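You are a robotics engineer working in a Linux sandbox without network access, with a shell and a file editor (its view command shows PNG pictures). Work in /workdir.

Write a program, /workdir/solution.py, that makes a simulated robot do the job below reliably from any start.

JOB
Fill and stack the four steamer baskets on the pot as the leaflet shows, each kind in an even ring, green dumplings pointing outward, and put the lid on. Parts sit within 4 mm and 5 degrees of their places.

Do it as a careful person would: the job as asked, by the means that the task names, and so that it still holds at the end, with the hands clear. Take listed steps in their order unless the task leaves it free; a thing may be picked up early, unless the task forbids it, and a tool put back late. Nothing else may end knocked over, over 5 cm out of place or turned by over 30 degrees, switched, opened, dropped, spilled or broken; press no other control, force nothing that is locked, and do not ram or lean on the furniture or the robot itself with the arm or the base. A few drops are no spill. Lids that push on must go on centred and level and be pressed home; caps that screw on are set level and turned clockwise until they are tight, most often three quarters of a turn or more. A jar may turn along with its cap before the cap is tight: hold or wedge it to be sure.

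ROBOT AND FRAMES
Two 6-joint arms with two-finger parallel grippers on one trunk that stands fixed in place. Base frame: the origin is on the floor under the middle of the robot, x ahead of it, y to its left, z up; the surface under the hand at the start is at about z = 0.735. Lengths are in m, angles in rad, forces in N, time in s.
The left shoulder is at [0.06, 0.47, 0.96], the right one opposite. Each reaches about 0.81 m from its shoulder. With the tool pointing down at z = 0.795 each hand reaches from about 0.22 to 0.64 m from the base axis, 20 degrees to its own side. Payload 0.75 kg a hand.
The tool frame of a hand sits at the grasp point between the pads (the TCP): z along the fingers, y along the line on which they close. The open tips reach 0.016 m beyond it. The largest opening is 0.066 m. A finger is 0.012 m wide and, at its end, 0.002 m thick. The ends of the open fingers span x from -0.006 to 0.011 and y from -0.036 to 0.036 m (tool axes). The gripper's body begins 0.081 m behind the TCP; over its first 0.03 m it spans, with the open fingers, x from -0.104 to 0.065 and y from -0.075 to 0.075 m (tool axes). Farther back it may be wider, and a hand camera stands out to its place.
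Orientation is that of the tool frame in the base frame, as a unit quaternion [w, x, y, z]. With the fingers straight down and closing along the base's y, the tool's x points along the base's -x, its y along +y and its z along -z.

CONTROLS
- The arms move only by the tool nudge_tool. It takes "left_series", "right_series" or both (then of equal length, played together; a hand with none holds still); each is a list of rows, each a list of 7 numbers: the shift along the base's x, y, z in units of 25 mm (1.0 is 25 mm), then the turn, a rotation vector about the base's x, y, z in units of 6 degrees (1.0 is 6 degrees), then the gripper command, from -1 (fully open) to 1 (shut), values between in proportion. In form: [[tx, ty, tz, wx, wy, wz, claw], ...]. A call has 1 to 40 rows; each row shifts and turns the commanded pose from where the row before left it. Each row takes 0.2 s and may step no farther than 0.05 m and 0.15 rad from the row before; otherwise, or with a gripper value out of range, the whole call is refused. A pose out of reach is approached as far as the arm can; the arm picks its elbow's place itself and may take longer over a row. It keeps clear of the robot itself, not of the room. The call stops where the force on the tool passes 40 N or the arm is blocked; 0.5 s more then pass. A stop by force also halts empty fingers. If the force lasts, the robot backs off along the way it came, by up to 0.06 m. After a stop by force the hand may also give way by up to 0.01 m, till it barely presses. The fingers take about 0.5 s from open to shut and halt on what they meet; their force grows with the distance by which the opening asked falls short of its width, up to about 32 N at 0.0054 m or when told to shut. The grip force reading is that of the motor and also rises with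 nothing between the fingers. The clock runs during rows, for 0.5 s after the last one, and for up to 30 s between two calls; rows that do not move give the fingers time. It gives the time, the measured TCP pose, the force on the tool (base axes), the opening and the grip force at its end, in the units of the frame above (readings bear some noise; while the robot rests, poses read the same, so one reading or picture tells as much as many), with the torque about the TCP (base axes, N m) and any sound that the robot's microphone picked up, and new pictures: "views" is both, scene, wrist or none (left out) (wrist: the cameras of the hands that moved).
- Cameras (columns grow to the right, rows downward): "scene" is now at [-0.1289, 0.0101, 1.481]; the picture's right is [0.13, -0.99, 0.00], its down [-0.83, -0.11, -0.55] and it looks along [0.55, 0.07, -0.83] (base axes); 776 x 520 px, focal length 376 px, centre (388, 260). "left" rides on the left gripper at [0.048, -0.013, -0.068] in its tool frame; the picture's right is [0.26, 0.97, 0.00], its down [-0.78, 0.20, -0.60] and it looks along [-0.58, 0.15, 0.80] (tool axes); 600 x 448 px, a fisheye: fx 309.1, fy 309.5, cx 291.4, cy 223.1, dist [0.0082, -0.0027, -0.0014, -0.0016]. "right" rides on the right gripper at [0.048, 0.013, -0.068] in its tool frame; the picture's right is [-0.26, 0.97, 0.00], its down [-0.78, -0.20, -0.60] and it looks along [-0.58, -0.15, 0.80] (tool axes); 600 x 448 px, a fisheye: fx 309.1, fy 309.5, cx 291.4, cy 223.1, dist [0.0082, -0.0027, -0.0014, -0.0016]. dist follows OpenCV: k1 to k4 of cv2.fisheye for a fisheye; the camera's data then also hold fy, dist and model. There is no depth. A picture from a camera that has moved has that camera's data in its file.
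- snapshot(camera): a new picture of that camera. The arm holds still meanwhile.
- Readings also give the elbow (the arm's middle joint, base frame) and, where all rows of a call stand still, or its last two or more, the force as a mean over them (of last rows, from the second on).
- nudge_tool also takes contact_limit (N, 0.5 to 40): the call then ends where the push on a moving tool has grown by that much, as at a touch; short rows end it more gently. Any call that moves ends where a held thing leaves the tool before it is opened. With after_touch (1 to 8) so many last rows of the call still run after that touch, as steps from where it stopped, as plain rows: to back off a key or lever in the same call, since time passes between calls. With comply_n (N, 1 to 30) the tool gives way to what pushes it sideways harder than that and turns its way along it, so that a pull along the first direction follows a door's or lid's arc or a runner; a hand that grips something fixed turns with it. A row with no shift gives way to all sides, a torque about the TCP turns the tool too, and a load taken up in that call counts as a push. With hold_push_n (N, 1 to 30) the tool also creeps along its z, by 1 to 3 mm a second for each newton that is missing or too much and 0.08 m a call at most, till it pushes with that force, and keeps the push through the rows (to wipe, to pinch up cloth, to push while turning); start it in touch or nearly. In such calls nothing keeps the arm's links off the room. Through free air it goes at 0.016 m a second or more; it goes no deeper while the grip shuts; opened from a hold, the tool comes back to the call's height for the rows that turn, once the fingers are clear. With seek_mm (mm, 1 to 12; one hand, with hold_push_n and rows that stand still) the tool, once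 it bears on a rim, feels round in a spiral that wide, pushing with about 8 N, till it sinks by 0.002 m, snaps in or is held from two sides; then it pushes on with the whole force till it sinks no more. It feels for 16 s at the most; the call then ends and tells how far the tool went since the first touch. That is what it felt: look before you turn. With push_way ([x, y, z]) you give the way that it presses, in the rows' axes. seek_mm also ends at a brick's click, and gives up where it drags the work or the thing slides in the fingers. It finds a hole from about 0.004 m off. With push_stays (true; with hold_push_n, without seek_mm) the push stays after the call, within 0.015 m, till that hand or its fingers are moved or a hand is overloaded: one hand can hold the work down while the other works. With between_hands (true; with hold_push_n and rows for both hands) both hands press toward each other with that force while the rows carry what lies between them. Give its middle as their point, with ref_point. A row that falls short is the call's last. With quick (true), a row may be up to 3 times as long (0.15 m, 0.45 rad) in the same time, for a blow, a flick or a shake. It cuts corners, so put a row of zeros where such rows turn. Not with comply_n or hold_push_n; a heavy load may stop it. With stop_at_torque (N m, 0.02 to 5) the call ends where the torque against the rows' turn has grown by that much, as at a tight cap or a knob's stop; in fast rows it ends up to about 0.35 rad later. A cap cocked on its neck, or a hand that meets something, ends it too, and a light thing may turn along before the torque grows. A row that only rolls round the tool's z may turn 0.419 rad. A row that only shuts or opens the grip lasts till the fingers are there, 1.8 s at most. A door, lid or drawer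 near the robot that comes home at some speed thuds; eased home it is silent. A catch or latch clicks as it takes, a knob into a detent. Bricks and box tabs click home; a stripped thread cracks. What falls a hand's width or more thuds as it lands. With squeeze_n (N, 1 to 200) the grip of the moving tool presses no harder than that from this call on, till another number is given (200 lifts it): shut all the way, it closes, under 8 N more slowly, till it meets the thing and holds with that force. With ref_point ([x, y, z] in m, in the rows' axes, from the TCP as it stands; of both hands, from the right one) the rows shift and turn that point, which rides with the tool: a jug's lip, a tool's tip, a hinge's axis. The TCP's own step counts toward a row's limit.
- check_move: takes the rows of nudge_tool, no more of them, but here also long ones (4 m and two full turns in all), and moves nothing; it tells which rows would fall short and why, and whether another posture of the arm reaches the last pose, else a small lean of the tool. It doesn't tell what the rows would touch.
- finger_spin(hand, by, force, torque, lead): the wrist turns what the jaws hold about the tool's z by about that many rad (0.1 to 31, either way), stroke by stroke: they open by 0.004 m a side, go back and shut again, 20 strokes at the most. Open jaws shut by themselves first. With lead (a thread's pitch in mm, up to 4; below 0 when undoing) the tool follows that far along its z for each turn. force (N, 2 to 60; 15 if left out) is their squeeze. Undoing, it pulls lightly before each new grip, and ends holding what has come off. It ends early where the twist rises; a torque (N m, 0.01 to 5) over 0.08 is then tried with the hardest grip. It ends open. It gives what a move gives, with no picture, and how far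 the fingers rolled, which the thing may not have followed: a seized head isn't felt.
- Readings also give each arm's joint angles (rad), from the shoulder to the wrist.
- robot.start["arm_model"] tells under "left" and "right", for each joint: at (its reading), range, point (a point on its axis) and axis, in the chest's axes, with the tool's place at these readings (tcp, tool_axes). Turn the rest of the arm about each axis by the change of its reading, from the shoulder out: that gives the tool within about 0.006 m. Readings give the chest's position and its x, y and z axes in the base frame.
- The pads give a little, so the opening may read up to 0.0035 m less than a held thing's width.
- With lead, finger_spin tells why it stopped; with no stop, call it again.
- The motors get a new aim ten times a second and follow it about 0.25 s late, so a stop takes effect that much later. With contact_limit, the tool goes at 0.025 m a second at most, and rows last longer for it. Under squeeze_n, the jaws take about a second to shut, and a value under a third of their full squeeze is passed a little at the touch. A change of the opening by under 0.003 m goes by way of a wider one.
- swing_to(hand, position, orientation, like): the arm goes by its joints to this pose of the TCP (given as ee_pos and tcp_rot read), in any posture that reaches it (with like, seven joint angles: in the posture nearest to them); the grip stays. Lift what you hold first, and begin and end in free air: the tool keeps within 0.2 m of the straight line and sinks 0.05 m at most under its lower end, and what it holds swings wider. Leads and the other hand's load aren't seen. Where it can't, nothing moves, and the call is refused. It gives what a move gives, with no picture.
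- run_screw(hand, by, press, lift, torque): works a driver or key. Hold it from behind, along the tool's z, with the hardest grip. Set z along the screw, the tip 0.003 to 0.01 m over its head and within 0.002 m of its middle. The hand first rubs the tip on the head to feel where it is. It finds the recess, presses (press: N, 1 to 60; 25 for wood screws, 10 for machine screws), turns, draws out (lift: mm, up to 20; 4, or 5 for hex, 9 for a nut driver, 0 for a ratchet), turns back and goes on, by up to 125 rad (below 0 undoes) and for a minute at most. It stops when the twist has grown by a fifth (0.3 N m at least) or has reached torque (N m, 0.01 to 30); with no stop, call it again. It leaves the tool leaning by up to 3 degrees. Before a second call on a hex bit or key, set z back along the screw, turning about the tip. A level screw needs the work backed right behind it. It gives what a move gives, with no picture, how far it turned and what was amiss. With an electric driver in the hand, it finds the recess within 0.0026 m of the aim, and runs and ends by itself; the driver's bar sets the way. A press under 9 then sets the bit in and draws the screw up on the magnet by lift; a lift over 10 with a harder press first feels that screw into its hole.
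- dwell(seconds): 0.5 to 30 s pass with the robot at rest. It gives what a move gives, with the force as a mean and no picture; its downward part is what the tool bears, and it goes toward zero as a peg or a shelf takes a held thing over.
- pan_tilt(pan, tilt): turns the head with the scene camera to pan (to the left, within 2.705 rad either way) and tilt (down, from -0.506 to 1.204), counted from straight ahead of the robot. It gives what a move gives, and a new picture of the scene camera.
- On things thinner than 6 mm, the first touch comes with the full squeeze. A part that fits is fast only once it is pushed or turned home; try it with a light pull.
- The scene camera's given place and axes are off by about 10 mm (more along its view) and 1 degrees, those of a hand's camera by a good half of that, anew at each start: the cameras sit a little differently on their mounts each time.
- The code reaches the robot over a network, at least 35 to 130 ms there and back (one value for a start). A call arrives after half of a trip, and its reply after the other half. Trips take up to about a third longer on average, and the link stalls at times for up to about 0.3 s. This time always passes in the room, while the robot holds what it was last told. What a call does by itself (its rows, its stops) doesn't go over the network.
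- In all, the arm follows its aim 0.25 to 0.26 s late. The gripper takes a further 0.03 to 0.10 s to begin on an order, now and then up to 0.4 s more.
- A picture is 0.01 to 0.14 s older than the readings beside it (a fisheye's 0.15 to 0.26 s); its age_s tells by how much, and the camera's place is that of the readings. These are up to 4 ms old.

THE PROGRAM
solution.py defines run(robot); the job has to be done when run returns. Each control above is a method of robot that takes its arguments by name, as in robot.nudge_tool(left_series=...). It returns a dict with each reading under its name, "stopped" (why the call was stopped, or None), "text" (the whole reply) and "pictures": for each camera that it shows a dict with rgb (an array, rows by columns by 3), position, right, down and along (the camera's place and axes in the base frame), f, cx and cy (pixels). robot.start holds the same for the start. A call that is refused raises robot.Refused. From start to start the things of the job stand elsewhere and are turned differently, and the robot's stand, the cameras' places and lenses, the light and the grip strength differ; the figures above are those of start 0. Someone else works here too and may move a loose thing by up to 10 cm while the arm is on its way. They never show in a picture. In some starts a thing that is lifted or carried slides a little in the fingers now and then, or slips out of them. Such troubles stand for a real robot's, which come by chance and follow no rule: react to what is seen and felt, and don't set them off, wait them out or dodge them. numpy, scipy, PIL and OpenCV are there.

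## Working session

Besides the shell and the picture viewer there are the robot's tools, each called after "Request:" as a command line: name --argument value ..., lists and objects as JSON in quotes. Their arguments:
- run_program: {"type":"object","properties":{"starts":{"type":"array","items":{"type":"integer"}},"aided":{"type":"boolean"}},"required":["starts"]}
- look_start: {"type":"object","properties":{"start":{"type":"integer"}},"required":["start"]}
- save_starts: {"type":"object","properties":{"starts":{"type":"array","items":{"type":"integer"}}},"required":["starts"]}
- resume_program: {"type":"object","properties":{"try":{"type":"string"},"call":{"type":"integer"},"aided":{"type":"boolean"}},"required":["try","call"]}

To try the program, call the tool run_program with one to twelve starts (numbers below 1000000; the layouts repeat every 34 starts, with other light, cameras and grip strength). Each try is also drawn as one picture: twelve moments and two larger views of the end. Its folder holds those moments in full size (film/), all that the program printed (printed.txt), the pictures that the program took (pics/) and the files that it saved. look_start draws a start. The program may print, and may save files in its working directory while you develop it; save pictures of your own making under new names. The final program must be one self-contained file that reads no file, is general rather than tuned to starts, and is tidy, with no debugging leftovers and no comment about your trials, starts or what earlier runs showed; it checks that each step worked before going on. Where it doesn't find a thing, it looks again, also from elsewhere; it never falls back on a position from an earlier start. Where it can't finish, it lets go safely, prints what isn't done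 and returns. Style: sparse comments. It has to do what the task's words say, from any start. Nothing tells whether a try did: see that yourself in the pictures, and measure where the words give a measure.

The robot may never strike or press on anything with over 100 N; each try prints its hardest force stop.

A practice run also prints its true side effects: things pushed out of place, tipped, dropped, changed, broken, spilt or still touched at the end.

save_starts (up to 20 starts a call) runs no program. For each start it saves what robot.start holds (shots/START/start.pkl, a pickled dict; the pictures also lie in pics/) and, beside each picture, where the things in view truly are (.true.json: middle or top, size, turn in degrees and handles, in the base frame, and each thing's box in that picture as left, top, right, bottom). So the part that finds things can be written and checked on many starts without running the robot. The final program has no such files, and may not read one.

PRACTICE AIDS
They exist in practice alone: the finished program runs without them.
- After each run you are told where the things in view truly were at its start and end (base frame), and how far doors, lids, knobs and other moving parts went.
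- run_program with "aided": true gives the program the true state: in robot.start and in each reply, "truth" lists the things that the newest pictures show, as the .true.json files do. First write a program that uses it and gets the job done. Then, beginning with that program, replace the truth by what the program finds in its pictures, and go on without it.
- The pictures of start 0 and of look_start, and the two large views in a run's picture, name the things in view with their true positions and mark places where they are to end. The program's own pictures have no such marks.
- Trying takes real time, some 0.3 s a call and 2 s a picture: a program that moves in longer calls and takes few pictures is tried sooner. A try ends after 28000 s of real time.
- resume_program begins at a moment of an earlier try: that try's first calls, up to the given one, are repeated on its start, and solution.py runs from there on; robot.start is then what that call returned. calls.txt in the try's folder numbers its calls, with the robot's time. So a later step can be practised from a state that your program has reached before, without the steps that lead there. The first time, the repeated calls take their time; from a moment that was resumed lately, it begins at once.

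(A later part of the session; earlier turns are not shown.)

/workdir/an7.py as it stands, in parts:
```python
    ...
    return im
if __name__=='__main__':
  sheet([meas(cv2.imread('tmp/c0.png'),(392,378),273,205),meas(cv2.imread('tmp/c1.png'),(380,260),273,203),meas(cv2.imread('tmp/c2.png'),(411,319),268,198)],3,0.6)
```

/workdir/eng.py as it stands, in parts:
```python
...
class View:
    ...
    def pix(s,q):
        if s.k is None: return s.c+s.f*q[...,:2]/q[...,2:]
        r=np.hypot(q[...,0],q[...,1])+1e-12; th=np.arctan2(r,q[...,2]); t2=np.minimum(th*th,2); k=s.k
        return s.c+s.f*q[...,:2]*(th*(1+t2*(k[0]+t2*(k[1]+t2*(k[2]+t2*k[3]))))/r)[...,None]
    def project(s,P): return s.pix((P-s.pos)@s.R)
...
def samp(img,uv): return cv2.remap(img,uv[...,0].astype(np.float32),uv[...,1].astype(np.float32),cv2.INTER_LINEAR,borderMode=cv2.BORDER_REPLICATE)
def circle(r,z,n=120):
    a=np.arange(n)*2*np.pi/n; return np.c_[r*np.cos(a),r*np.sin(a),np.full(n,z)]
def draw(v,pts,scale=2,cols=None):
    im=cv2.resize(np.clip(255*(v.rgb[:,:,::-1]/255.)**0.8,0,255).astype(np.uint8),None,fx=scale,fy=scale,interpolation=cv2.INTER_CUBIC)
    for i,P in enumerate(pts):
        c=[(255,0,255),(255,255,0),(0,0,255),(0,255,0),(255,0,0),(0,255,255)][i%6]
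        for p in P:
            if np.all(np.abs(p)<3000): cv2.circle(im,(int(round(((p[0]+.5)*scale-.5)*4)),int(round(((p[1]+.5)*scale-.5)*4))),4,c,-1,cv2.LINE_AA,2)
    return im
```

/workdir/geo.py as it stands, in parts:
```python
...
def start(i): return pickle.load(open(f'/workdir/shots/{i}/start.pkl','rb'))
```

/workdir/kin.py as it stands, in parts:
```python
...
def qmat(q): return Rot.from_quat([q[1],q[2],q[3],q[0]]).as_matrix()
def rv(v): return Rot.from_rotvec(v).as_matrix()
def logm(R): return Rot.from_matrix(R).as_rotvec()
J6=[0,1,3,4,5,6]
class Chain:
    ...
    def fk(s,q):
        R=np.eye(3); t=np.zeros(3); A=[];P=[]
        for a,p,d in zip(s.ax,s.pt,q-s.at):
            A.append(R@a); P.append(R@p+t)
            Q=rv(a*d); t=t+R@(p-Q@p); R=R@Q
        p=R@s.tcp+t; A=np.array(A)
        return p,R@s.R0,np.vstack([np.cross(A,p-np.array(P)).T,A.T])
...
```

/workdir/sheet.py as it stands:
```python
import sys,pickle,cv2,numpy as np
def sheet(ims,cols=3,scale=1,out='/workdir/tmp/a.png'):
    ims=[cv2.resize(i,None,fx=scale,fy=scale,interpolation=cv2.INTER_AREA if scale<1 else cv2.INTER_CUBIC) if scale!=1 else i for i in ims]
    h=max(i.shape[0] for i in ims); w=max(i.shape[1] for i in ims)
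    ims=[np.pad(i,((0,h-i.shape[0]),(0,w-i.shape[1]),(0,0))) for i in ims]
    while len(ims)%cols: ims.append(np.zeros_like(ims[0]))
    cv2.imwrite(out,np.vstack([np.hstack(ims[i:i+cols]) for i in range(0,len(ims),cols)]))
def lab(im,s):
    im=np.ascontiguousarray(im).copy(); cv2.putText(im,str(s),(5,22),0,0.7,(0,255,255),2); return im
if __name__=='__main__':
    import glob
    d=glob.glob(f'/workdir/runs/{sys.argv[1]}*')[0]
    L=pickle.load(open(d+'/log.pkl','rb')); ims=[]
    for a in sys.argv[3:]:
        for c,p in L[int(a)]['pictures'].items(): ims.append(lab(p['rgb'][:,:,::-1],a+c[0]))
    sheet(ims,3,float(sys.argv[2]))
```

View /workdir/tmp/b.png

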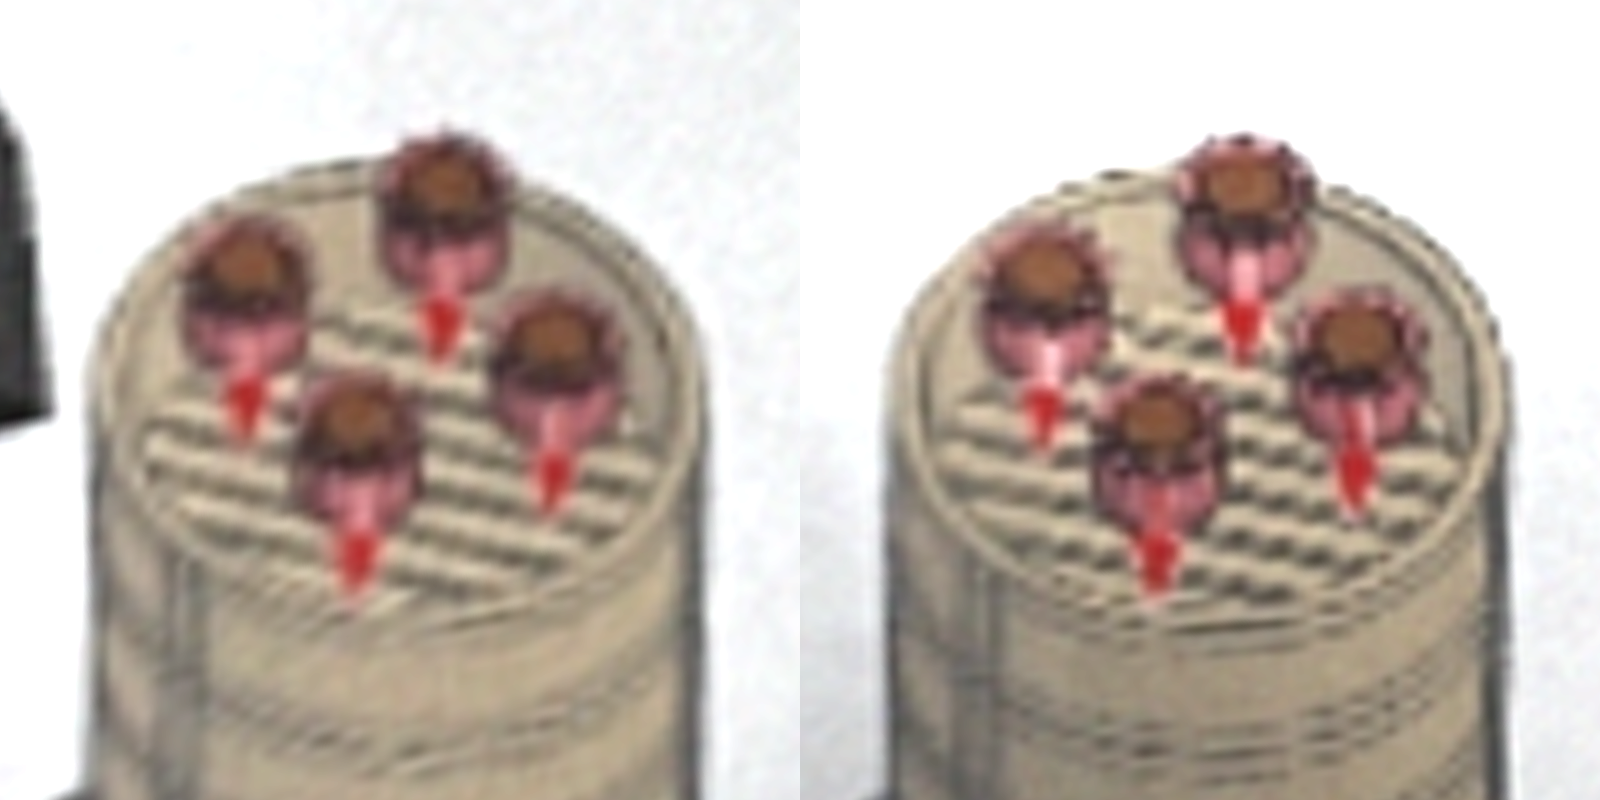

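```bash
cd /workdir; cat > an9.py <<'E'
from eng import *
import json
from geo import start
up=np.array([0.5,0,np.cos(np.radians(30))])
ims=[]
for i in range(34):
    s=start(i); v=View(s['pictures']['scene'])
    T=json.load(open(f'shots/{i}/pics/000_scene.true.json')) if 0 else None
    import glob
    T=json.load(open(glob.glob(f'shots/{i}/pics/*scene.true.json')[0]))
    T=T['things'] if isinstance(T,dict) and 'things' in T else T
    pot=[t for t in T if 'pot' in t['name']]
    p=pot[0]['centre'] if pot else [0.542,0.1]
    ys,ss=np.meshgrid(p[1]+np.arange(0.02,-0.48,-0.0018),np.arange(0.32,-0.03,-0.0018))
    P=np.array([p[0]+0.108,0,0.747])+ys[...,None]*np.array([0,1,0])+ss[...,None]*up
    ims.append(lab(samp(v.rgb[:,:,::-1].copy(),v.project(P)),i))
sheet(ims,6)
E
python3 an9.py
```

```text
(no output)
```

View /workdir/tmp/a.png

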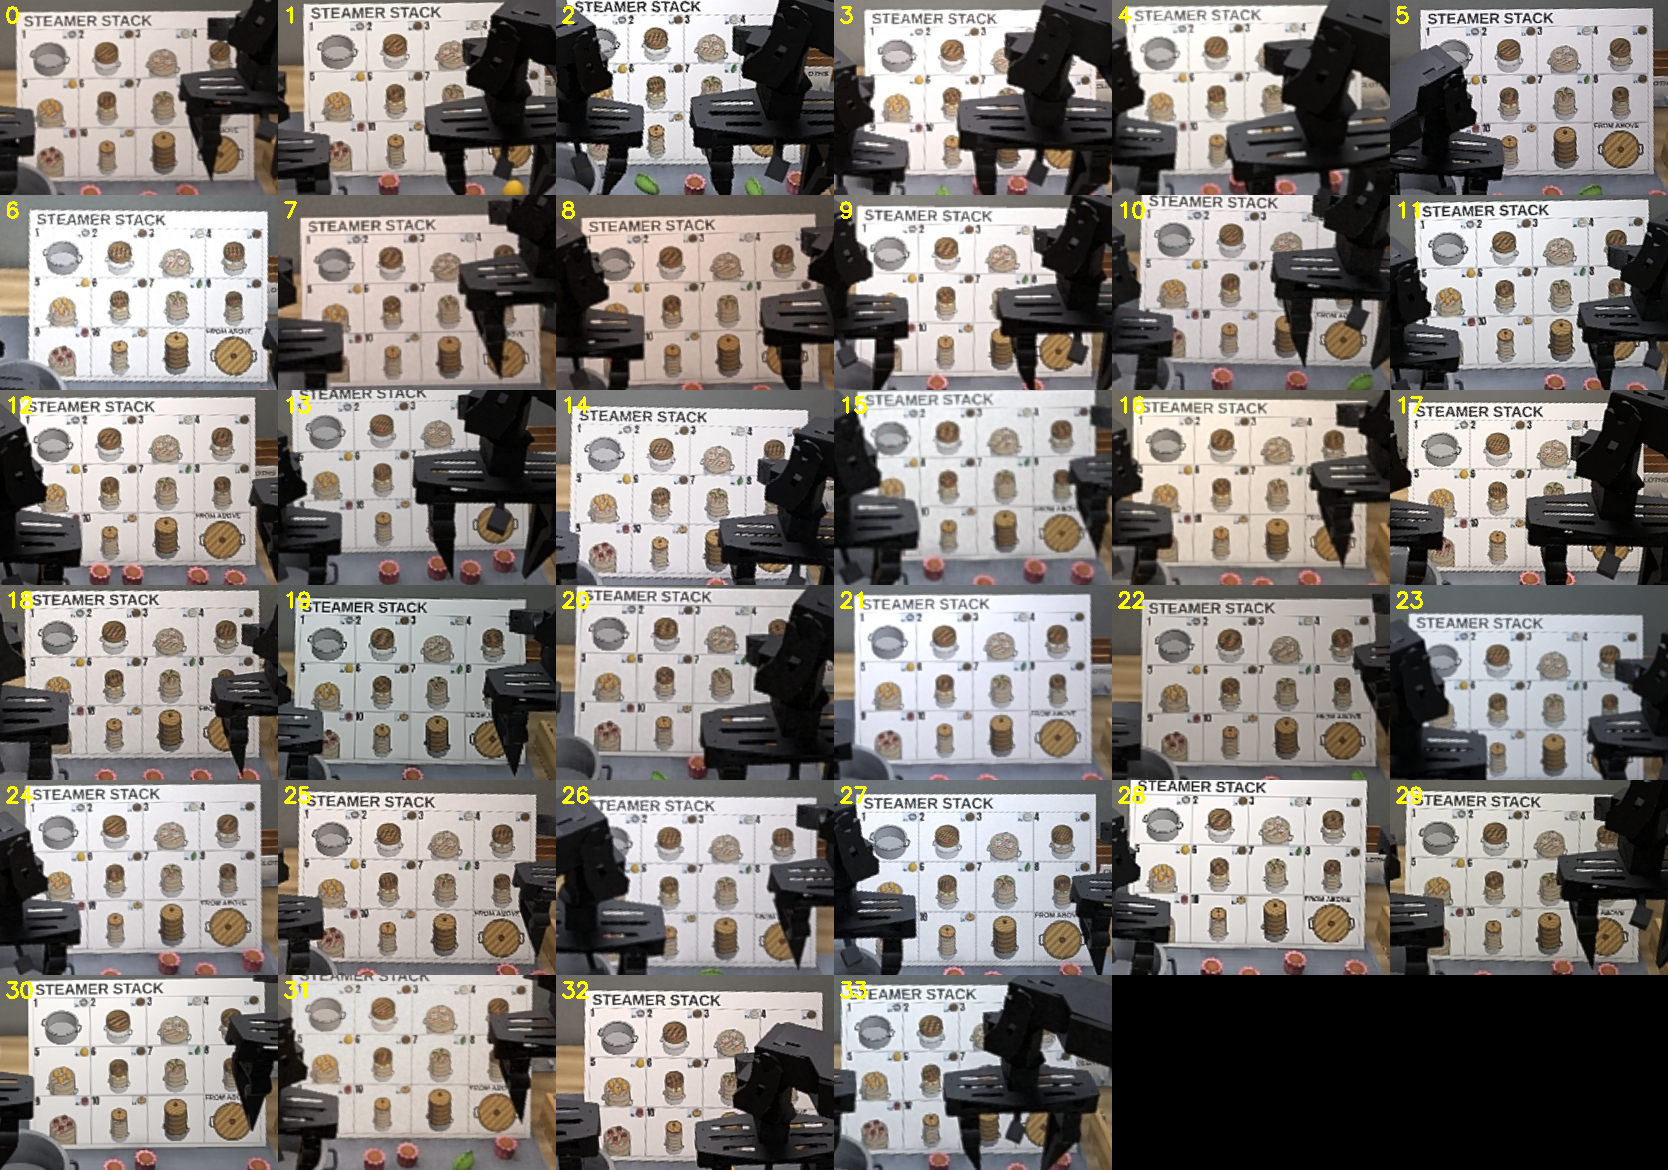

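```bash
cd /workdir; python3 - <<'E'
from eng import *
ims=[]
for s in (5,11,12):
    L=pickle.load(open(f'runs/008_start{s}/log.pkl','rb'))
    W=[o for o in L if o['tag']=='walk']
    print(len(W),W[0]['truth'][:2], W[0]['pictures']['left'].keys(), W[0].keys())
    for k in (0,17,28): ims.append(lab(W[k]['pictures']['left']['rgb'][:,:,::-1],f'{s}:{k}'))
sheet(ims,3)
E
```

```text
31 [{'name': 'steamer pot', 'centre': [0.542, 0.025, 0.784], 'size': [0.199, 0.164, 0.075], 'yaw': -90.0, 'tilt': 0, 'foot_top_z': [0.747, 0.822]}, {'name': 'bamboo steamer basket', 'centre': [0.378, 0.387, 0.774], 'size': [0.16, 0.16, 0.055], 'yaw': -90.0, 'tilt': 0, 'foot_top_z': [0.747, 0.802]}] dict_keys(['position', 'right', 'down', 'along', 'f', 'cx', 'cy', 'fy', 'dist', 'model', 'age_s', 'rgb']) dict_keys(['stopped', 'text', 't', 'left_ee_pos', 'left_tcp_rot', 'left_force', 'left_wrist_torque', 'left_gripper_width', 'left_grip_force', 'left_joint angles', 'left_elbow', 'right_ee_pos', 'right_tcp_rot', 'right_force', 'right_wrist_torque', 'right_gripper_width', 'right_grip_force', 'right_joint angles', 'right_elbow', "left joints allow a turn about the tool's z of", 'chest position', 'chest axes', 'head pan, tilt', 'truth', 'pictures', 'tag', 'side', 'd', 'wv'])
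31 [{'name': 'steamer pot', 'centre': [0.542, 0.075, 0.784], 'size': [0.199, 0.164, 0.075], 'yaw': -90.0, 'tilt': 0, 'foot_top_z': [0.747, 0.822]}, {'name': 'bamboo steamer basket', 'centre': [0.378, 0.437, 0.774], 'size': [0.16, 0.16, 0.055], 'yaw': -90.0, 'tilt': 0, 'foot_top_z': [0.747, 0.802]}] dict_keys(['position', 'right', 'down', 'along', 'f', 'cx', 'cy', 'fy', 'dist', 'model', 'age_s', 'rgb']) dict_keys(['stopped', 'text', 't', 'left_ee_pos', 'left_tcp_rot', 'left_force', 'left_wrist_torque', 'left_gripper_width', 'left_grip_force', 'left_joint angles', 'left_elbow', 'right_ee_pos', 'right_tcp_rot', 'right_force', 'right_wrist_torque', 'right_gripper_width', 'right_grip_force', 'right_joint angles', 'right_elbow', "left joints allow a turn about the tool's z of", 'chest position', 'chest axes', 'head pan, tilt', 'truth', 'pictures', 'tag', 'side', 'd', 'wv'])
31 [{'name': 'steamer pot', 'centre': [0.542, 0.025, 0.784], 'size': [0.199, 0.164, 0.075], 'yaw': -90.0, 'tilt': 0, 'foot_top_z': [0.747, 0.822]}, {'name': 'bamboo steamer basket', 'centre': [0.378, 0.387, 0.774], 'size': [0.16, 0.16, 0.055], 'yaw': -90.0, 'tilt': 0, 'foot_top_z': [0.747, 0.802]}] dict_keys(['position', 'right', 'down', 'along', 'f', 'cx', 'cy', 'fy', 'dist', 'model', 'age_s', 'rgb']) dict_keys(['stopped', 'text', 't', 'left_ee_pos', 'left_tcp_rot', 'left_force', 'left_wrist_torque', 'left_gripper_width', 'left_grip_force', 'left_joint angles', 'left_elbow', 'right_ee_pos', 'right_tcp_rot', 'right_force', 'right_wrist_torque', 'right_gripper_width', 'right_grip_force', 'right_joint angles', 'right_elbow', "left joints allow a turn about the tool's z of", 'chest position', 'chest axes', 'head pan, tilt', 'truth', 'pictures', 'tag', 'side', 'd', 'wv'])
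```

View /workdir/tmp/a.png

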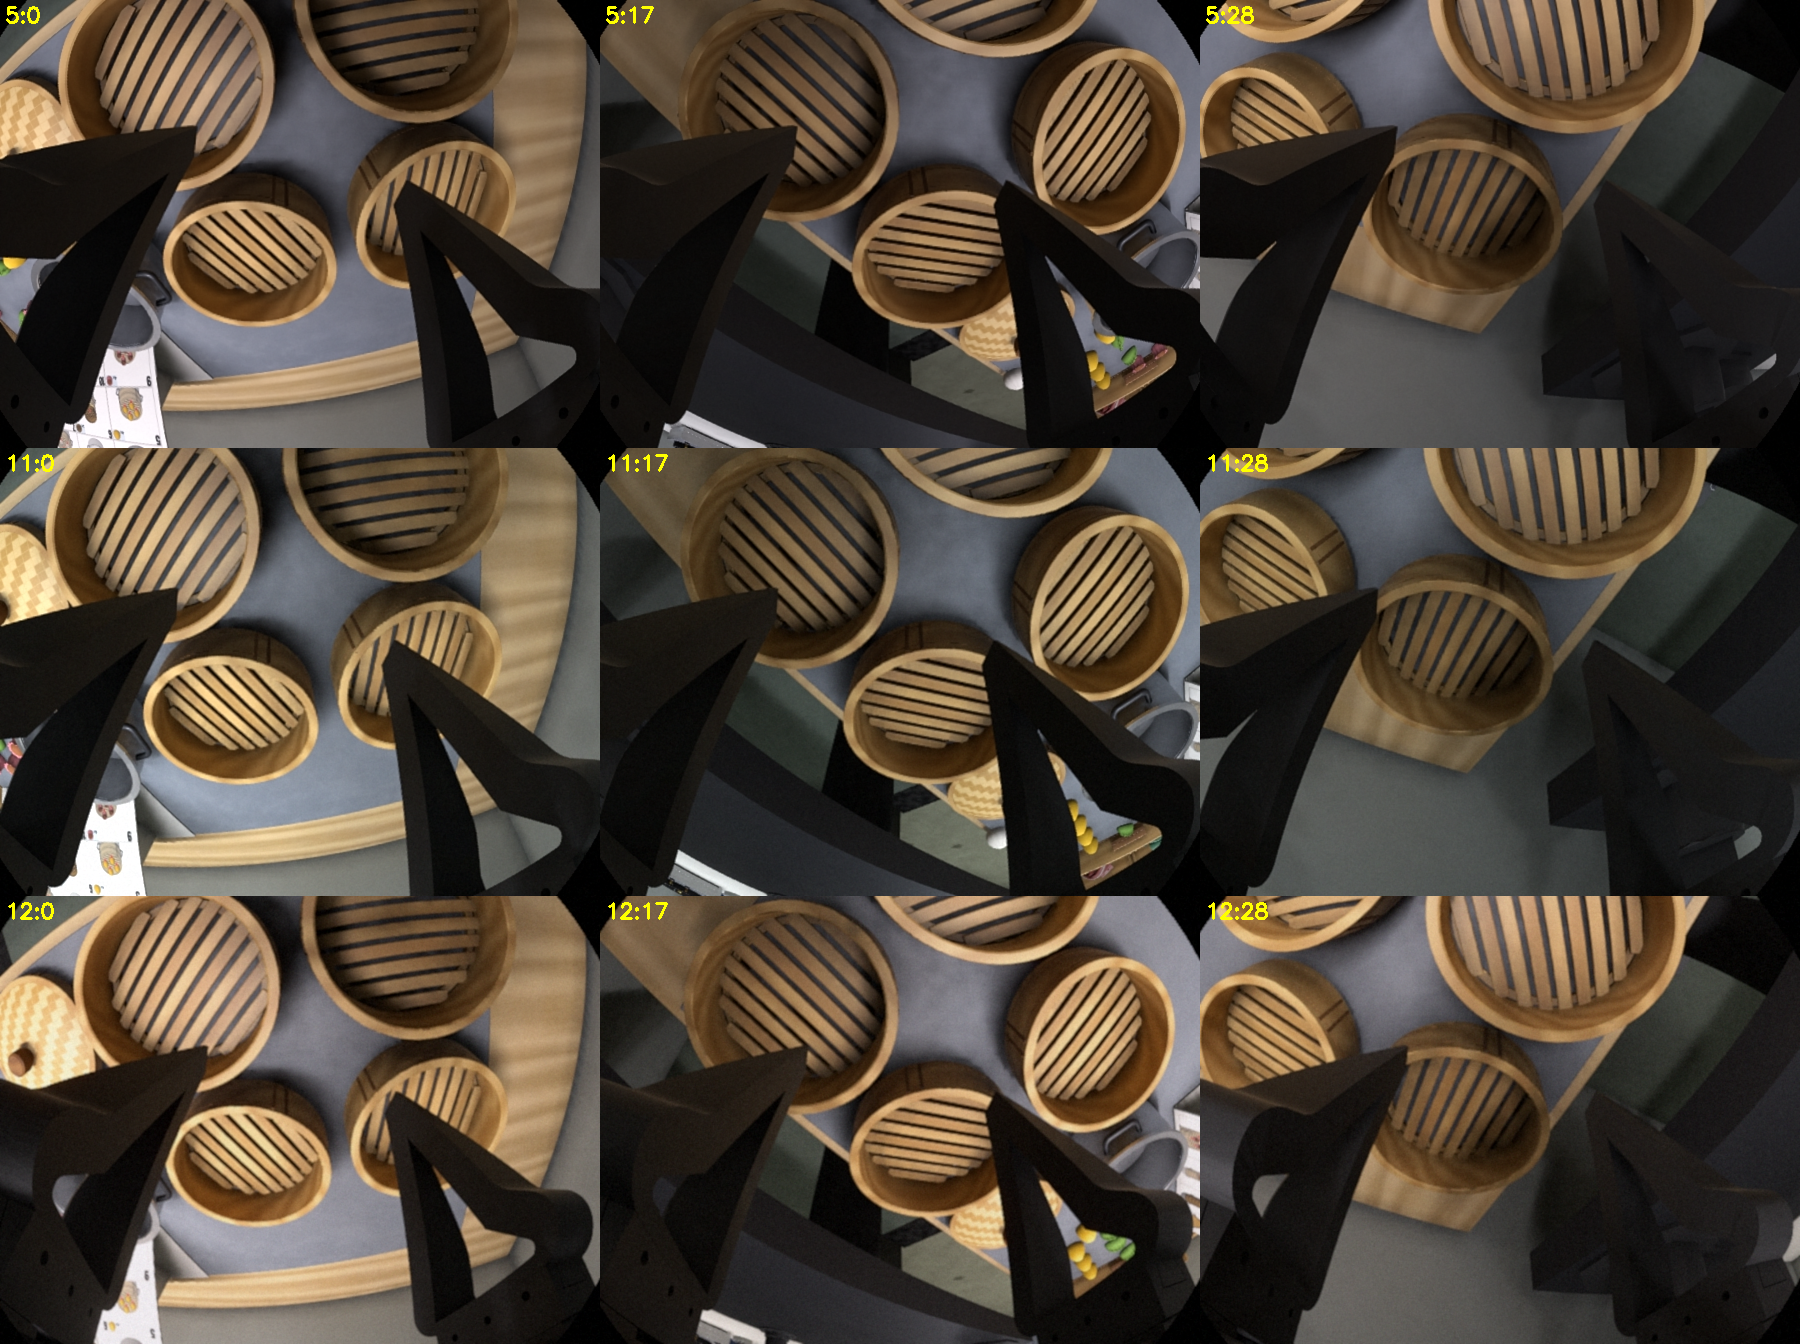

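```bash
cd /workdir; cat > tr.py <<'E'
import json,glob
def truth(i):
    out=[]
    for f in glob.glob(f'/workdir/shots/{i}/pics/*.true.json'):
        T=json.load(open(f)); T=T['things'] if isinstance(T,dict) and 'things' in T else T
        for t in T:
            if not any(u['name']==t['name'] and u.get('centre')==t.get('centre') for u in out): out.append(t)
    return out
E
python3 - <<'E'
from tr import truth
for i in range(34):
    T=truth(i)
    print(i,' '.join(f"{t['name'].split()[-1][0]}({t['centre'][0]:.3f},{t['centre'][1]:.3f},{t['yaw']:.0f})" for t in sorted(T,key=lambda t:t['centre'][1]) if 'basket' in t['name'] or 'pot' in t['name'] or 'lid' in t['name']))
E
```

```text
0 p(0.542,0.025,-90) b(0.378,0.207,-53) b(0.556,0.207,21) b(0.378,0.387,-90) b(0.604,0.420,-166)
1 p(0.542,0.125,-90) b(0.378,0.307,-53) b(0.556,0.307,21) b(0.378,0.487,-90) b(0.586,0.583,30)
2 p(0.542,0.125,-90) b(0.378,0.307,-53) b(0.556,0.307,21) b(0.619,0.531,17) b(0.354,0.536,-163)
3 p(0.542,0.125,-90) b(0.378,0.307,-53) b(0.556,0.307,21) b(0.595,0.536,17) b(0.364,0.565,123)
4 p(0.594,0.078,-90) b(0.429,0.259,-53) b(0.607,0.260,21) b(0.428,0.439,-90) b(0.606,0.440,-16)
5 p(0.542,0.025,-90) b(0.378,0.207,-53) b(0.556,0.207,21) b(0.378,0.387,-90) b(0.556,0.387,-16)
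6 p(0.592,0.075,-90) b(0.428,0.257,-53) b(0.606,0.257,21) b(0.428,0.437,-90) b(0.606,0.437,-16)
7 p(0.542,0.125,-90) b(0.378,0.307,-53) b(0.556,0.307,21) b(0.378,0.487,-90) b(0.556,0.487,-16)
8 p(0.542,0.125,-90) b(0.378,0.307,-53) b(0.556,0.307,21) b(0.378,0.487,-90) b(0.556,0.487,-16)
9 p(0.542,0.125,-90) b(0.378,0.307,-53) b(0.556,0.307,21) b(0.621,0.549,116) b(0.358,0.588,-37)
10 p(0.542,0.075,-90) b(0.378,0.257,-53) b(0.556,0.257,21) b(0.378,0.437,-90) b(0.556,0.437,-16)
11 p(0.542,0.075,-90) b(0.378,0.257,-53) b(0.556,0.257,21) b(0.378,0.437,-90) b(0.556,0.437,-16)
12 p(0.542,0.025,-90) b(0.378,0.207,-53) b(0.556,0.207,21) b(0.378,0.387,-90) b(0.556,0.387,-16)
13 p(0.542,0.125,-90) b(0.378,0.307,-53) b(0.556,0.307,21) b(0.575,0.522,5) b(0.369,0.564,86)
14 p(0.542,0.125,-90) b(0.378,0.307,-53) b(0.556,0.307,21) b(0.378,0.487,-90) b(0.592,0.536,-73)
15 p(0.542,0.025,-90) b(0.378,0.207,-53) b(0.556,0.207,21) b(0.378,0.387,-90) b(0.597,0.456,55)
16 p(0.542,0.025,-90) b(0.378,0.207,-53) b(0.556,0.207,21) b(0.634,0.435,-2) b(0.343,0.458,-16)
17 p(0.541,0.121,-90) b(0.555,0.303,21) b(0.377,0.304,-53) b(0.555,0.483,-16) b(0.377,0.484,-90)
18 p(0.542,0.125,-90) b(0.378,0.307,-53) b(0.556,0.307,21) b(0.378,0.487,-90) b(0.556,0.487,-16)
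19 p(0.542,0.025,-90) b(0.378,0.207,-53) b(0.556,0.207,21) b(0.378,0.387,-90) b(0.631,0.452,108)
20 p(0.592,0.175,-90) b(0.428,0.357,-53) b(0.606,0.357,21) b(0.424,0.578,4) b(0.679,0.578,-89)
21 p(0.543,0.028,-90) b(0.379,0.210,-53) b(0.557,0.210,21) b(0.380,0.390,-90) b(0.570,0.439,-99)
22 p(0.542,0.025,-90) b(0.378,0.207,-53) b(0.556,0.207,21) b(0.381,0.432,167) b(0.592,0.474,14)
23 p(0.542,0.075,-90) b(0.378,0.257,-53) b(0.556,0.257,21) b(0.378,0.437,-90) b(0.556,0.437,-16)
24 p(0.541,0.033,-90) b(0.376,0.214,-53) b(0.658,0.237,94) b(0.375,0.394,-90) b(0.587,0.464,55)
25 p(0.542,0.025,-90) b(0.378,0.207,-53) b(0.556,0.207,21) b(0.378,0.387,-90) b(0.567,0.450,168)
26 p(0.539,0.059,-90) b(0.375,0.241,-53) b(0.553,0.241,21) b(0.376,0.421,-90) b(0.624,0.460,18)
27 p(0.541,0.145,-90) b(0.555,0.327,21) b(0.377,0.328,-53) b(0.537,0.545,179) b(0.357,0.576,-176)
28 p(0.544,0.030,-90) b(0.379,0.212,-53) b(0.557,0.212,21) b(0.379,0.392,-90) b(0.557,0.392,-16)
29 p(0.542,0.125,-90) b(0.378,0.307,-53) b(0.556,0.307,21) b(0.626,0.525,9) b(0.405,0.567,158)
30 p(0.542,0.026,-90) b(0.378,0.208,-53) b(0.556,0.208,21) b(0.378,0.388,-90) b(0.556,0.388,-16)
31 p(0.542,0.075,-90) b(0.378,0.257,-53) b(0.556,0.257,21) b(0.600,0.488,-161) b(0.397,0.501,93)
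32 p(0.542,0.125,-90) b(0.378,0.307,-53) b(0.556,0.307,21) b(0.378,0.487,-90) b(0.629,0.546,-124)
33 p(0.542,0.125,-90) b(0.378,0.307,-53) b(0.556,0.307,21) b(0.378,0.487,-90) b(0.602,0.569,4)
```

```bash
cd /workdir; cat > walk.py <<'E'
from eng import *
from geo import start
import sys
def prep(v):
    g=v.log.mean(2); v.g=g
    v.f1=g+0.7*(v.log[...,0]-v.log[...,2])
def fmask(side):
    m=np.zeros((448,600),np.uint8)
    cv2.fillPoly(m,[np.array([(0,135),(215,110),(220,170),(150,300),(100,447),(0,447)]),np.array([(375,175),(420,165),(520,260),(599,280),(599,447),(400,447)])],1)
    yy,xx=np.mgrid[:448,:600]; m[np.hypot(xx-291,yy-223)>325]=1; m[:3]=m[-3:]=1; m[:,:3]=m[:,-3:]=1
    return m.astype(np.float32)
M=fmask('left')
def pts(B,ro,ri,n=90):
    c=circle(1,0,n); P=[];N=[]
    for b in B:
        P+=[b+c*ro,b+c*ri]; N+=[c,-c]
    return np.vstack(P),np.vstack(N)
def pr(v,x,P):
    return v.pix((P-v.pos-x[:3])@(rv(x[3:6])@v.R))
def edges(v,uv,n,reach):
    s=np.arange(-reach-1,reach+1.01,0.5)
    U=uv[:,None]+n[:,None]*s[:,None]
    p=samp(v.f1,U); d=p[:,:-2]-p[:,2:]; s=s[1:-1]
    w=np.minimum(d,0.25)*np.exp(-0.5*(s/(reach*0.8))**2)+0.05*d
    k=np.clip(w.argmax(1),1,len(s)-2); i=np.arange(len(k))
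    for _ in range(3):
        k=np.clip(k+np.where(d[i,k+1]>d[i,k],1,np.where(d[i,k-1]>d[i,k],-1,0)),1,len(s)-2)
    a,b,c=d[i,k-1],d[i,k],d[i,k+1]
    off=s[k]+0.25*np.clip((a-c)/np.minimum(a-2*b+c,-1e-6),-1,1)
    return off,np.clip(b/0.1,0,1)*(samp(M,U).max(1)<0.1)
def solve(v,B,x0=None,ro=0.08,ri=0.0725):
    prep(v)
    x=np.r_[np.zeros(6) if x0 is None else x0[:6],ro,ri]
    P,N=pts(B,ro,ri,40)
    rng=np.random.default_rng(0)
    for blur,sp,sr,cnt in ((3,0.007,0.035,1500),(3,0.004,0.02,800),(2,0.003,0.012,600),(1.5,0.0015,0.006,400)):
        f=cv2.GaussianBlur(v.f1,(0,0),blur); gx=cv2.Sobel(f,-1,1,0)/8*(1-M); gy=cv2.Sobel(f,-1,0,1)/8*(1-M)
        X=x[:6]+rng.normal(size=(cnt,6))*np.repeat([sp,sr],3); X[0]=x[:6]
        Rs=Rot.from_rotvec(X[:,3:]).as_matrix()@v.R
        U=v.pix((P-v.pos-X[:,None,:3])@Rs); uv=pr(v,x,P); T=pr(v,x,P+1e-3*np.cross(N,[0,0,1]))-uv; n=np.c_[T[:,1],-T[:,0]]; n/=np.linalg.norm(n,axis=1)[:,None]
        n*=np.sign(((pr(v,x,P+1e-3*N)-uv)*n).sum(1))[:,None]
        sc=np.clip(-(samp(gx,U)*n[:,0]+samp(gy,U)*n[:,1]),-0.02,0.04).sum(1); x[:6]=X[sc.argmax()]
    for reach in (8,6,4,3,2,2,2):
        P,N=pts(B,x[6],x[7]); uv=pr(v,x,P); T=pr(v,x,P+1e-3*np.cross(N,[0,0,1]))-uv; n=np.c_[T[:,1],-T[:,0]]; n/=np.linalg.norm(n,axis=1)[:,None]
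        n*=np.sign(((pr(v,x,P+1e-3*N)-uv)*n).sum(1))[:,None]
        off,w=edges(v,uv,n,reach)
        J=np.stack([((pr(v,x+e,pts(B,*(x+e)[6:])[0])-uv)*n).sum(1)/1e-5 for e in np.eye(8)*1e-5],1)
        if reach>2: J[:,6:]=0
        d=np.zeros(8)
        for _ in range(6):
            r=off-J@d; ww=w/(1+(r/(reach*0.2))**2)**2
            H=(J.T*ww)@J+np.eye(8)*1; d=np.linalg.solve(H,(J.T*ww)@off)
        x=x+d
    return x,(ww>0.4).sum()/(w>0).sum(),np.sqrt((ww*r*r).sum()/ww.sum()),pr(v,x,P)[ww>0.4],pr(v,x,P)[ww<=0.4]
if __name__=='__main__':
    out={};ims=[]
    for s in (5,11,12):
        L=pickle.load(open(f'runs/008_start{s}/log.pkl','rb')); W=[o for o in L if o['tag']=='walk']
        y0={5:0.025,11:0.075,12:0.025}[s]
        B=[np.array([x,y0+y,0.802]) for x in (0.378,0.556) for y in (0.182,0.362)]
        res=[];x=None
        for k,o in enumerate(W):
            v=View(o['pictures']['left'])
            cands=[solve(v,B,x0) for x0 in ([None] if x is None else [x])]
            if cands[0][1]<0.7: cands+=[solve(v,B,None),solve(v,B,cands[0][0])]
            x,q,rms,a,b=max(cands,key=lambda c:c[1])
            print(s,k,(x[:3]*1000).round(1),np.degrees(x[3:6]).round(2),(x[6:]*1000).round(2),round(q,2),round(rms,2))
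            res.append(dict(x=x,q=q,pos=v.pos,R=v.R,j=np.array(o['left_joint angles'])[J6],p=np.array(o['left_ee_pos']),Rt=qmat(o['left_tcp_rot']),d=o['d'],wv=o['wv'],F=o['left_force']))
            if k in (0,20): ims.append(draw(v,[a,b],1))
        out[s]=res
    pickle.dump(out,open('tmp/walk.pkl','wb')); sheet(ims,3)
E
python3 walk.py | cut -c1-100
```

```text
5 0 [ 5.8 -2.7  0.7] [ 2.1  -0.31 -3.1 ] [80.24 71.7 ] 0.58 0.2
5 1 [ 6.7 -3.   0.6] [ 2.15 -0.24 -3.12] [80.18 71.68] 0.49 0.21
5 2 [ 6.1 -3.3  0.3] [ 2.15 -0.3  -3.05] [80.17 71.67] 0.52 0.2
5 3 [ 6.4 -3.3  0.4] [ 2.1  -0.31 -3.11] [80.24 71.69] 0.53 0.21
5 4 [ 6.6 -3.1  0.5] [ 2.12 -0.37 -3.14] [80.24 71.66] 0.55 0.2
5 5 [ 6.5 -2.9  0.4] [ 2.14 -0.32 -3.13] [80.17 71.64] 0.56 0.19
5 6 [ 6.1 -3.2  0.2] [ 2.15 -0.39 -3.1 ] [80.25 71.61] 0.56 0.2
5 7 [ 6.4 -3.4  0.2] [ 2.12 -0.39 -3.11] [80.25 71.69] 0.58 0.19
5 8 [ 6.7 -3.4  0.2] [ 2.16 -0.39 -3.04] [80.26 71.66] 0.53 0.21
5 9 [ 6.5 -3.1  0.8] [ 2.31 -0.25 -2.98] [80.16 71.75] 0.52 0.2
5 10 [ 6.9 -3.8  0.1] [ 2.14 -0.59 -3.05] [80.24 71.67] 0.58 0.19
5 11 [ 6.6 -3.5  0.3] [ 2.22 -0.4  -3.03] [80.22 71.69] 0.5 0.22
5 12 [ 6.1 -3.   0.2] [ 2.16 -0.32 -3.04] [80.2  71.69] 0.56 0.2
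5 13 [ 6.6 -3.2  0.4] [ 2.12 -0.28 -3.15] [80.21 71.72] 0.55 0.2
5 14 [ 7.  -3.2  0.8] [ 2.14 -0.36 -3.08] [80.22 71.76] 0.55 0.2
5 15 [-1.8 -5.2  1.5] [ 2.12 -0.56 -2.73] [80.31 71.61] 0.54 0.2
5 16 [-0.1 -5.5  1. ] [ 1.97  0.15 -3.35] [80.21 71.62] 0.47 0.21
5 17 [-1.  -5.4  1.6] [ 2.12  0.01 -3.2 ] [80.13 71.76] 0.46 0.21
5 18 [-1.1 -6.   1.5] [ 2.11 -0.74 -2.83] [80.3  71.77] 0.67 0.18
5 19 [ 1.9 -6.5  2.2] [ 2.   -0.23 -3.08] [80.22 71.68] 0.58 0.2
5 20 [ 3.2 -6.4  1.9] [ 2.04 -0.29 -2.86] [80.33 71.63] 0.58 0.19
5 21 [ 4.7 -5.4  1.6] [ 2.12 -0.48 -2.86] [80.34 71.73] 0.61 0.2
5 22 [ 6.7 -3.3  0.6] [ 2.19 -0.56 -2.86] [80.36 71.74] 0.59 0.19
5 23 [ 5.3 -1.8 -2. ] [ 2.4  -0.91 -2.85] [80.33 71.75] 0.59 0.19
5 24 [ 6.  -3.4  1. ] [ 2.14 -0.09 -2.94] [80.29 71.71] 0.59 0.2
5 25 [ 6.2 -1.3 -1.6] [ 2.47 -0.52 -2.63] [80.3  71.92] 0.53 0.2
5 26 [ 5.3  0.4 -1.6] [ 2.44 -0.53 -3.05] [80.23 71.79] 0.54 0.2
5 27 [ 6.3 -0.9 -2. ] [ 2.36 -0.62 -2.66] [80.26 71.75] 0.52 0.21
5 28 [-0.3  2.8 -0.6] [ 2.01 -0.28 -3.29] [80.16 71.7 ] 0.5 0.2
5 29 [ 0.4  2.4 -1.4] [ 2.29 -0.15 -3.02] [80.28 71.78] 0.57 0.18
5 30 [-0.2  2.3 -1.5] [ 2.43 -0.13 -2.47] [80.27 71.83] 0.58 0.19
11 0 [ 7.7  1.4 -1. ] [ 3.97  1.34 -0.19] [80.25 71.68] 0.56 0.2
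11 1 [ 8.3  0.8 -0.9] [ 3.84  1.41 -0.18] [80.18 71.66] 0.51 0.2
11 2 [ 8.   0.6 -1.3] [ 4.    1.22 -0.12] [80.21 71.61] 0.55 0.2
11 3 [ 7.8  0.9 -1.3] [ 3.97  1.27 -0.13] [80.23 71.57] 0.54 0.2
11 4 [ 8.2  1.7 -0.9] [ 3.89  1.24 -0.17] [80.27 71.64] 0.58 0.2
11 5 [ 7.9  1.  -0.9] [ 3.87  1.34 -0.21] [80.2 71.6] 0.56 0.2
11 6 [ 7.9  1.3 -1.1] [ 3.96  1.21 -0.18] [80.27 71.65] 0.53 0.21
11 7 [ 8.2  1.  -1.1] [ 4.03  1.19 -0.13] [80.21 71.66] 0.52 0.21
11 8 [ 7.9  1.4 -1.5] [ 4.05  1.26 -0.06] [80.27 71.7 ] 0.56 0.2
11 9 [ 7.6  0.9 -1.1] [4.01 1.38 0.  ] [80.21 71.63] 0.54 0.2
11 10 [ 8.   0.9 -1.3] [ 4.02  1.17 -0.05] [80.28 71.66] 0.55 0.19
11 11 [ 7.8  0.8 -1.2] [ 4.03  1.15 -0.04] [80.29 71.64] 0.52 0.21
11 12 [ 8.3  1.1 -1. ] [ 3.98  1.32 -0.09] [80.23 71.69] 0.53 0.2
11 13 [ 8.2  1.1 -0.9] [ 3.97  1.28 -0.15] [80.27 71.7 ] 0.53 0.21
11 14 [ 8.3  1.4 -1.4] [ 3.95  1.26 -0.13] [80.22 71.61] 0.55 0.2
11 15 [ 3.6 -4.  -1.4] [4.16 0.49 0.43] [80.35 71.69] 0.52 0.21
11 16 [ 5.3 -5.  -1.6] [ 3.71  1.61 -0.26] [80.24 71.74] 0.43 0.22
11 17 [ 4.  -4.4 -2.3] [ 3.42  1.4  -0.24] [80.17 71.64] 0.45 0.21
11 18 [ 5.2 -2.4 -1. ] [3.96 0.08 0.24] [80.29 71.67] 0.64 0.18
11 19 [ 6.7 -3.3  0.2] [3.83 0.9  0.04] [80.27 71.69] 0.57 0.2
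11 20 [ 7.2 -2.7  0.1] [3.86 1.22 0.31] [80.34 71.54] 0.6 0.19
11 21 [ 8.6 -0.2  0.6] [ 4.    1.09 -0.05] [80.39 71.71] 0.58 0.2
11 22 [ 8.4  1.6 -0.6] [4.16 0.87 0.38] [80.42 71.73] 0.59 0.19
11 23 [ 7.1  2.1 -2.7] [4.08 0.2  0.42] [80.41 71.72] 0.57 0.19
11 24 [ 7.7  0.  -0.6] [3.8  1.89 0.19] [80.35 71.72] 0.58 0.19
11 25 [ 6.3  1.4 -4.1] [4.32 0.76 0.61] [80.34 71.94] 0.56 0.19
11 26 [ 5.1  2.1 -4.5] [4.22 0.72 0.25] [80.23 71.86] 0.5 0.2
11 27 [ 5.9  1.8 -4.8] [4.27 0.75 0.13] [80.24 71.75] 0.49 0.22
11 28 [ 1.8  1.5 -5.7] [ 3.62  0.89 -0.3 ] [80.19 71.67] 0.51 0.21
11 29 [ 1.2  0.9 -6.7] [ 3.86  1.43 -0.05] [80.3  71.71] 0.52 0.19
11 30 [ 1.1  0.2 -6.6] [3.86 1.52 0.46] [80.35 71.78] 0.57 0.19
12 0 [-4.6  0.8 10.5] [ 1.22  1.48 -0.8 ] [80.35 71.56] 0.53 0.2
12 1 [-4.4  0.8 10.5] [ 1.2   1.57 -1.29] [80.3  71.63] 0.49 0.22
12 2 [-4.2  0.1 10. ] [ 1.24  1.6  -1.31] [80.31 71.7 ] 0.48 0.21
12 3 [-3.9  0.4 10.2] [ 1.25  1.5  -1.13] [80.37 71.66] 0.5 0.21
12 4 [-3.8  0.4 10.2] [ 1.16  1.49 -1.31] [80.37 71.57] 0.51 0.21
12 5 [-4.2  0.6 10.1] [ 1.2   1.47 -1.3 ] [80.36 71.59] 0.52 0.2
12 6 [-4.1  0.5 10.2] [ 1.18  1.37 -1.43] [80.38 71.62] 0.51 0.21
12 7 [-3.9  0.2 10.2] [ 1.19  1.51 -1.28] [80.37 71.6 ] 0.53 0.21
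12 8 [-3.9  0.  10. ] [ 1.26  1.54 -1.24] [80.38 71.64] 0.51 0.21
12 9 [-4.2  0.6 10. ] [ 1.2   1.53 -1.23] [80.38 71.67] 0.5 0.2
12 10 [-4.1  0.1  9.8] [ 1.21  1.4  -1.25] [80.42 71.52] 0.51 0.21
12 11 [-4.4  0.3 10.5] [ 1.3   1.5  -1.27] [80.4  71.56] 0.52 0.21
12 12 [-4.  -0.  10.5] [ 1.24  1.53 -1.2 ] [80.38 71.64] 0.52 0.2
12 13 [-3.8  0.1 10.3] [ 1.19  1.52 -1.31] [80.41 71.63] 0.5 0.22
12 14 [-3.9  0.6 10.1] [ 1.23  1.51 -1.26] [80.38 71.64] 0.55 0.2
12 15 [4.5 6.9 8.2] [ 0.56  0.76 -1.39] [80.48 71.46] 0.53 0.2
12 16 [2.4 7.6 8. ] [ 0.33  0.9  -1.31] [80.24 71.54] 0.44 0.21
12 17 [2.1 7.4 7.5] [ 0.32  0.82 -1.31] [80.24 71.68] 0.43 0.22
12 18 [3.3 7.2 8.5] [ 0.83  0.61 -1.43] [80.39 71.53] 0.59 0.19
12 19 [-0.9  6.9  9.3] [ 0.89  1.   -1.38] [80.34 71.62] 0.57 0.2
12 20 [-1.2  6.4  9.3] [ 0.76  0.82 -1.44] [80.48 71.5 ] 0.59 0.19
12 21 [-3.   5.1 10.1] [ 1.02  1.04 -1.39] [80.53 71.54] 0.54 0.2
12 22 [-4.1  0.6 10.5] [ 1.35  1.44 -1.24] [80.6  71.65] 0.53 0.21
12 23 [-4.  -0.6  9.7] [ 1.4   1.45 -1.29] [80.51 71.71] 0.54 0.2
12 24 [-4.5  1.8 10. ] [ 0.94  1.44 -1.4 ] [80.52 71.61] 0.54 0.2
12 25 [-2.5 -3.4  9. ] [ 1.24  1.69 -1.29] [80.48 71.89] 0.51 0.2
12 26 [-1.8 -3.6  8.5] [ 1.12  1.65 -1.3 ] [80.41 71.61] 0.53 0.2
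12 27 [-1.8 -2.9  9.5] [ 1.08  1.64 -1.31] [80.4  71.71] 0.47 0.22
12 28 [ 6.  -2.   7.7] [ 0.29  1.6  -1.32] [80.33 71.7 ] 0.48 0.21
12 29 [ 4.9 -2.6  7.5] [ 0.15  1.64 -1.39] [80.4  71.67] 0.54 0.19
12 30 [ 4.5 -3.5  8.1] [ 0.33  1.71 -1.35] [80.48 71.73] 0.55 0.2
```

```bash
cd /workdir; cat > walk2.py <<'E'
from eng import *
from geo import start
from scipy.optimize import least_squares
W=pickle.load(open('tmp/walk.pkl','rb'))
for s,res in W.items():
    ch=Chain(start(s),'left')
    print(s,'fk diff',np.array([ch.fk(r['j'])[0]-r['p'] for r in res]).std(0)*1000, np.array([ch.fk(r['j'])[0]-r['p'] for r in res]).mean(0)*1000, np.degrees(np.array([logm(ch.fk(r['j'])[1]@r['Rt'].T) for r in res])).std(0))
    print(' mount',res[0]['Rt'].T@(res[0]['pos']-res[0]['p']),(res[0]['Rt'].T@res[0]['R']).T.ravel())
    def model(x,r,mode):
        p,R,J=ch.fk(r['j']); d=J@x[:6] if mode!='world' else x[:6]
        if mode=='base': d=d+np.r_[x[12:15],0,0,0]
        pt=r['p']+d[:3]; Rt=rv(d[3:])@r['Rt']
        c=r['Rt'].T@(r['pos']-r['p'])+x[6:9]; Rc=rv(x[9:12])@r['Rt'].T@r['R']
        return pt+Rt@c,Rt@Rc
    for mode in ('world','joint','base'):
        def f(x):
            o=[]
            for r in res:
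                p,R=model(x,r,mode); o.append(np.r_[(r['pos']+r['x'][:3]-p)/0.0003,logm(rv(r['x'][3:6])@r['R']@R.T)/0.002])
            return np.r_[np.ravel(o),x/np.r_[[0.05]*6,[0.006]*3,[0.012]*3,[0.005]*3]]
        z=least_squares(f,np.zeros(15),x_scale=0.01); e=z.fun[:-15].reshape(-1,6)
        print(' ',mode,'q',np.degrees(z.x[:6]).round(2),'cam',(z.x[6:9]*1000).round(1),np.degrees(z.x[9:12]).round(2),'base',(z.x[12:]*1000).round(1),'rms',(e[:,:3].std(0)*0.3).round(2),np.degrees(e[:,3:].std(0)*0.002).round(2))
E
python3 walk2.py
```

```text
5 fk diff [0.1817 0.299  0.3356] [-0.2272 -0.0562 -0.0762] [0.0528 0.0535 0.0707]
 mount [ 0.0483 -0.0124 -0.0676] [ 0.255   0.9669  0.0004 -0.7762  0.2049 -0.5963 -0.5767  0.1517  0.8028]
  world q [ 0.14  0.02  0.    2.2  -0.29 -3.06] cam [-5.  -1.1 -0.1] [-0.05 -0.12 -0.07] base [0. 0. 0.] rms [0.42 0.41 0.49] [0.09 0.2  0.19]
  joint q [ 0.79  0.89 -0.93 -2.19  0.76 -1.27] cam [-5.1 -0.9 -2. ] [-0.07 -0.09  0.27] base [0. 0. 0.] rms [0.43 0.38 0.39] [0.07 0.08 0.1 ]
  base q [ 0.61  0.59 -0.63 -2.19  0.78 -1.65] cam [-5.1 -1.  -1.1] [-0.07 -0.09  0.08] base [ 0.7 -1.9  0.1] rms [0.37 0.38 0.36] [0.07 0.08 0.1 ]
11 fk diff [0.2475 0.2763 0.3269] [-0.0827  0.0843  0.2586] [0.0501 0.0831 0.0652]
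 mount [ 0.0479 -0.0135 -0.0678] [ 0.256   0.9667  0.0003 -0.7766  0.2058 -0.5954 -0.5756  0.1522  0.8034]
  world q [ 0.2   0.21  0.03  3.89  1.21 -1.99] cam [-2.2  1.3  3.4] [-0.08  0.04 -2.02] base [0. 0. 0.] rms [0.41 0.62 0.44] [0.16 0.38 0.24]
  joint q [ 0.96  1.82 -2.4  -3.44  2.96  3.04] cam [-1.9  3.7  2.2] [-0.11  0.12  0.93] base [0. 0. 0.] rms [0.45 0.75 0.63] [0.09 0.09 0.09]
  base q [ 1.08  0.41 -0.6  -3.43  2.63  2.05] cam [-1.9  2.8  1.5] [-0.11  0.1  -0.18] base [ 7.8 -2.  -1.5] rms [0.31 0.39 0.29] [0.09 0.1  0.09]
12 fk diff [0.2505 0.2465 0.315 ] [0.0378 0.1318 0.0838] [0.0583 0.0631 0.0536]
 mount [ 0.0462 -0.0124 -0.0676] [ 0.2556  0.9668  0.0001 -0.7762  0.2053 -0.5961 -0.5764  0.1523  0.8029]
  world q [-0.01  0.14  0.23  0.68  1.35 -0.91] cam [ 4.3 -4.4 -4.7] [-0.42  0.34  0.38] base [0. 0. 0.] rms [0.38 0.32 0.32] [0.13 0.1  0.12]
  joint q [-0.29  0.74 -0.87  0.02  1.63 -1.51] cam [ 4.2 -4.7 -9.7] [-0.41  0.37  0.09] base [0. 0. 0.] rms [0.32 0.39 0.34] [0.06 0.07 0.12]
  base q [-0.09  0.4  -0.37  0.02  1.47 -1.34] cam [ 4.2 -4.7 -7.6] [-0.41  0.36  0.06] base [2.4 0.4 2.2] rms [0.34 0.34 0.28] [0.06 0.08 0.12]
```

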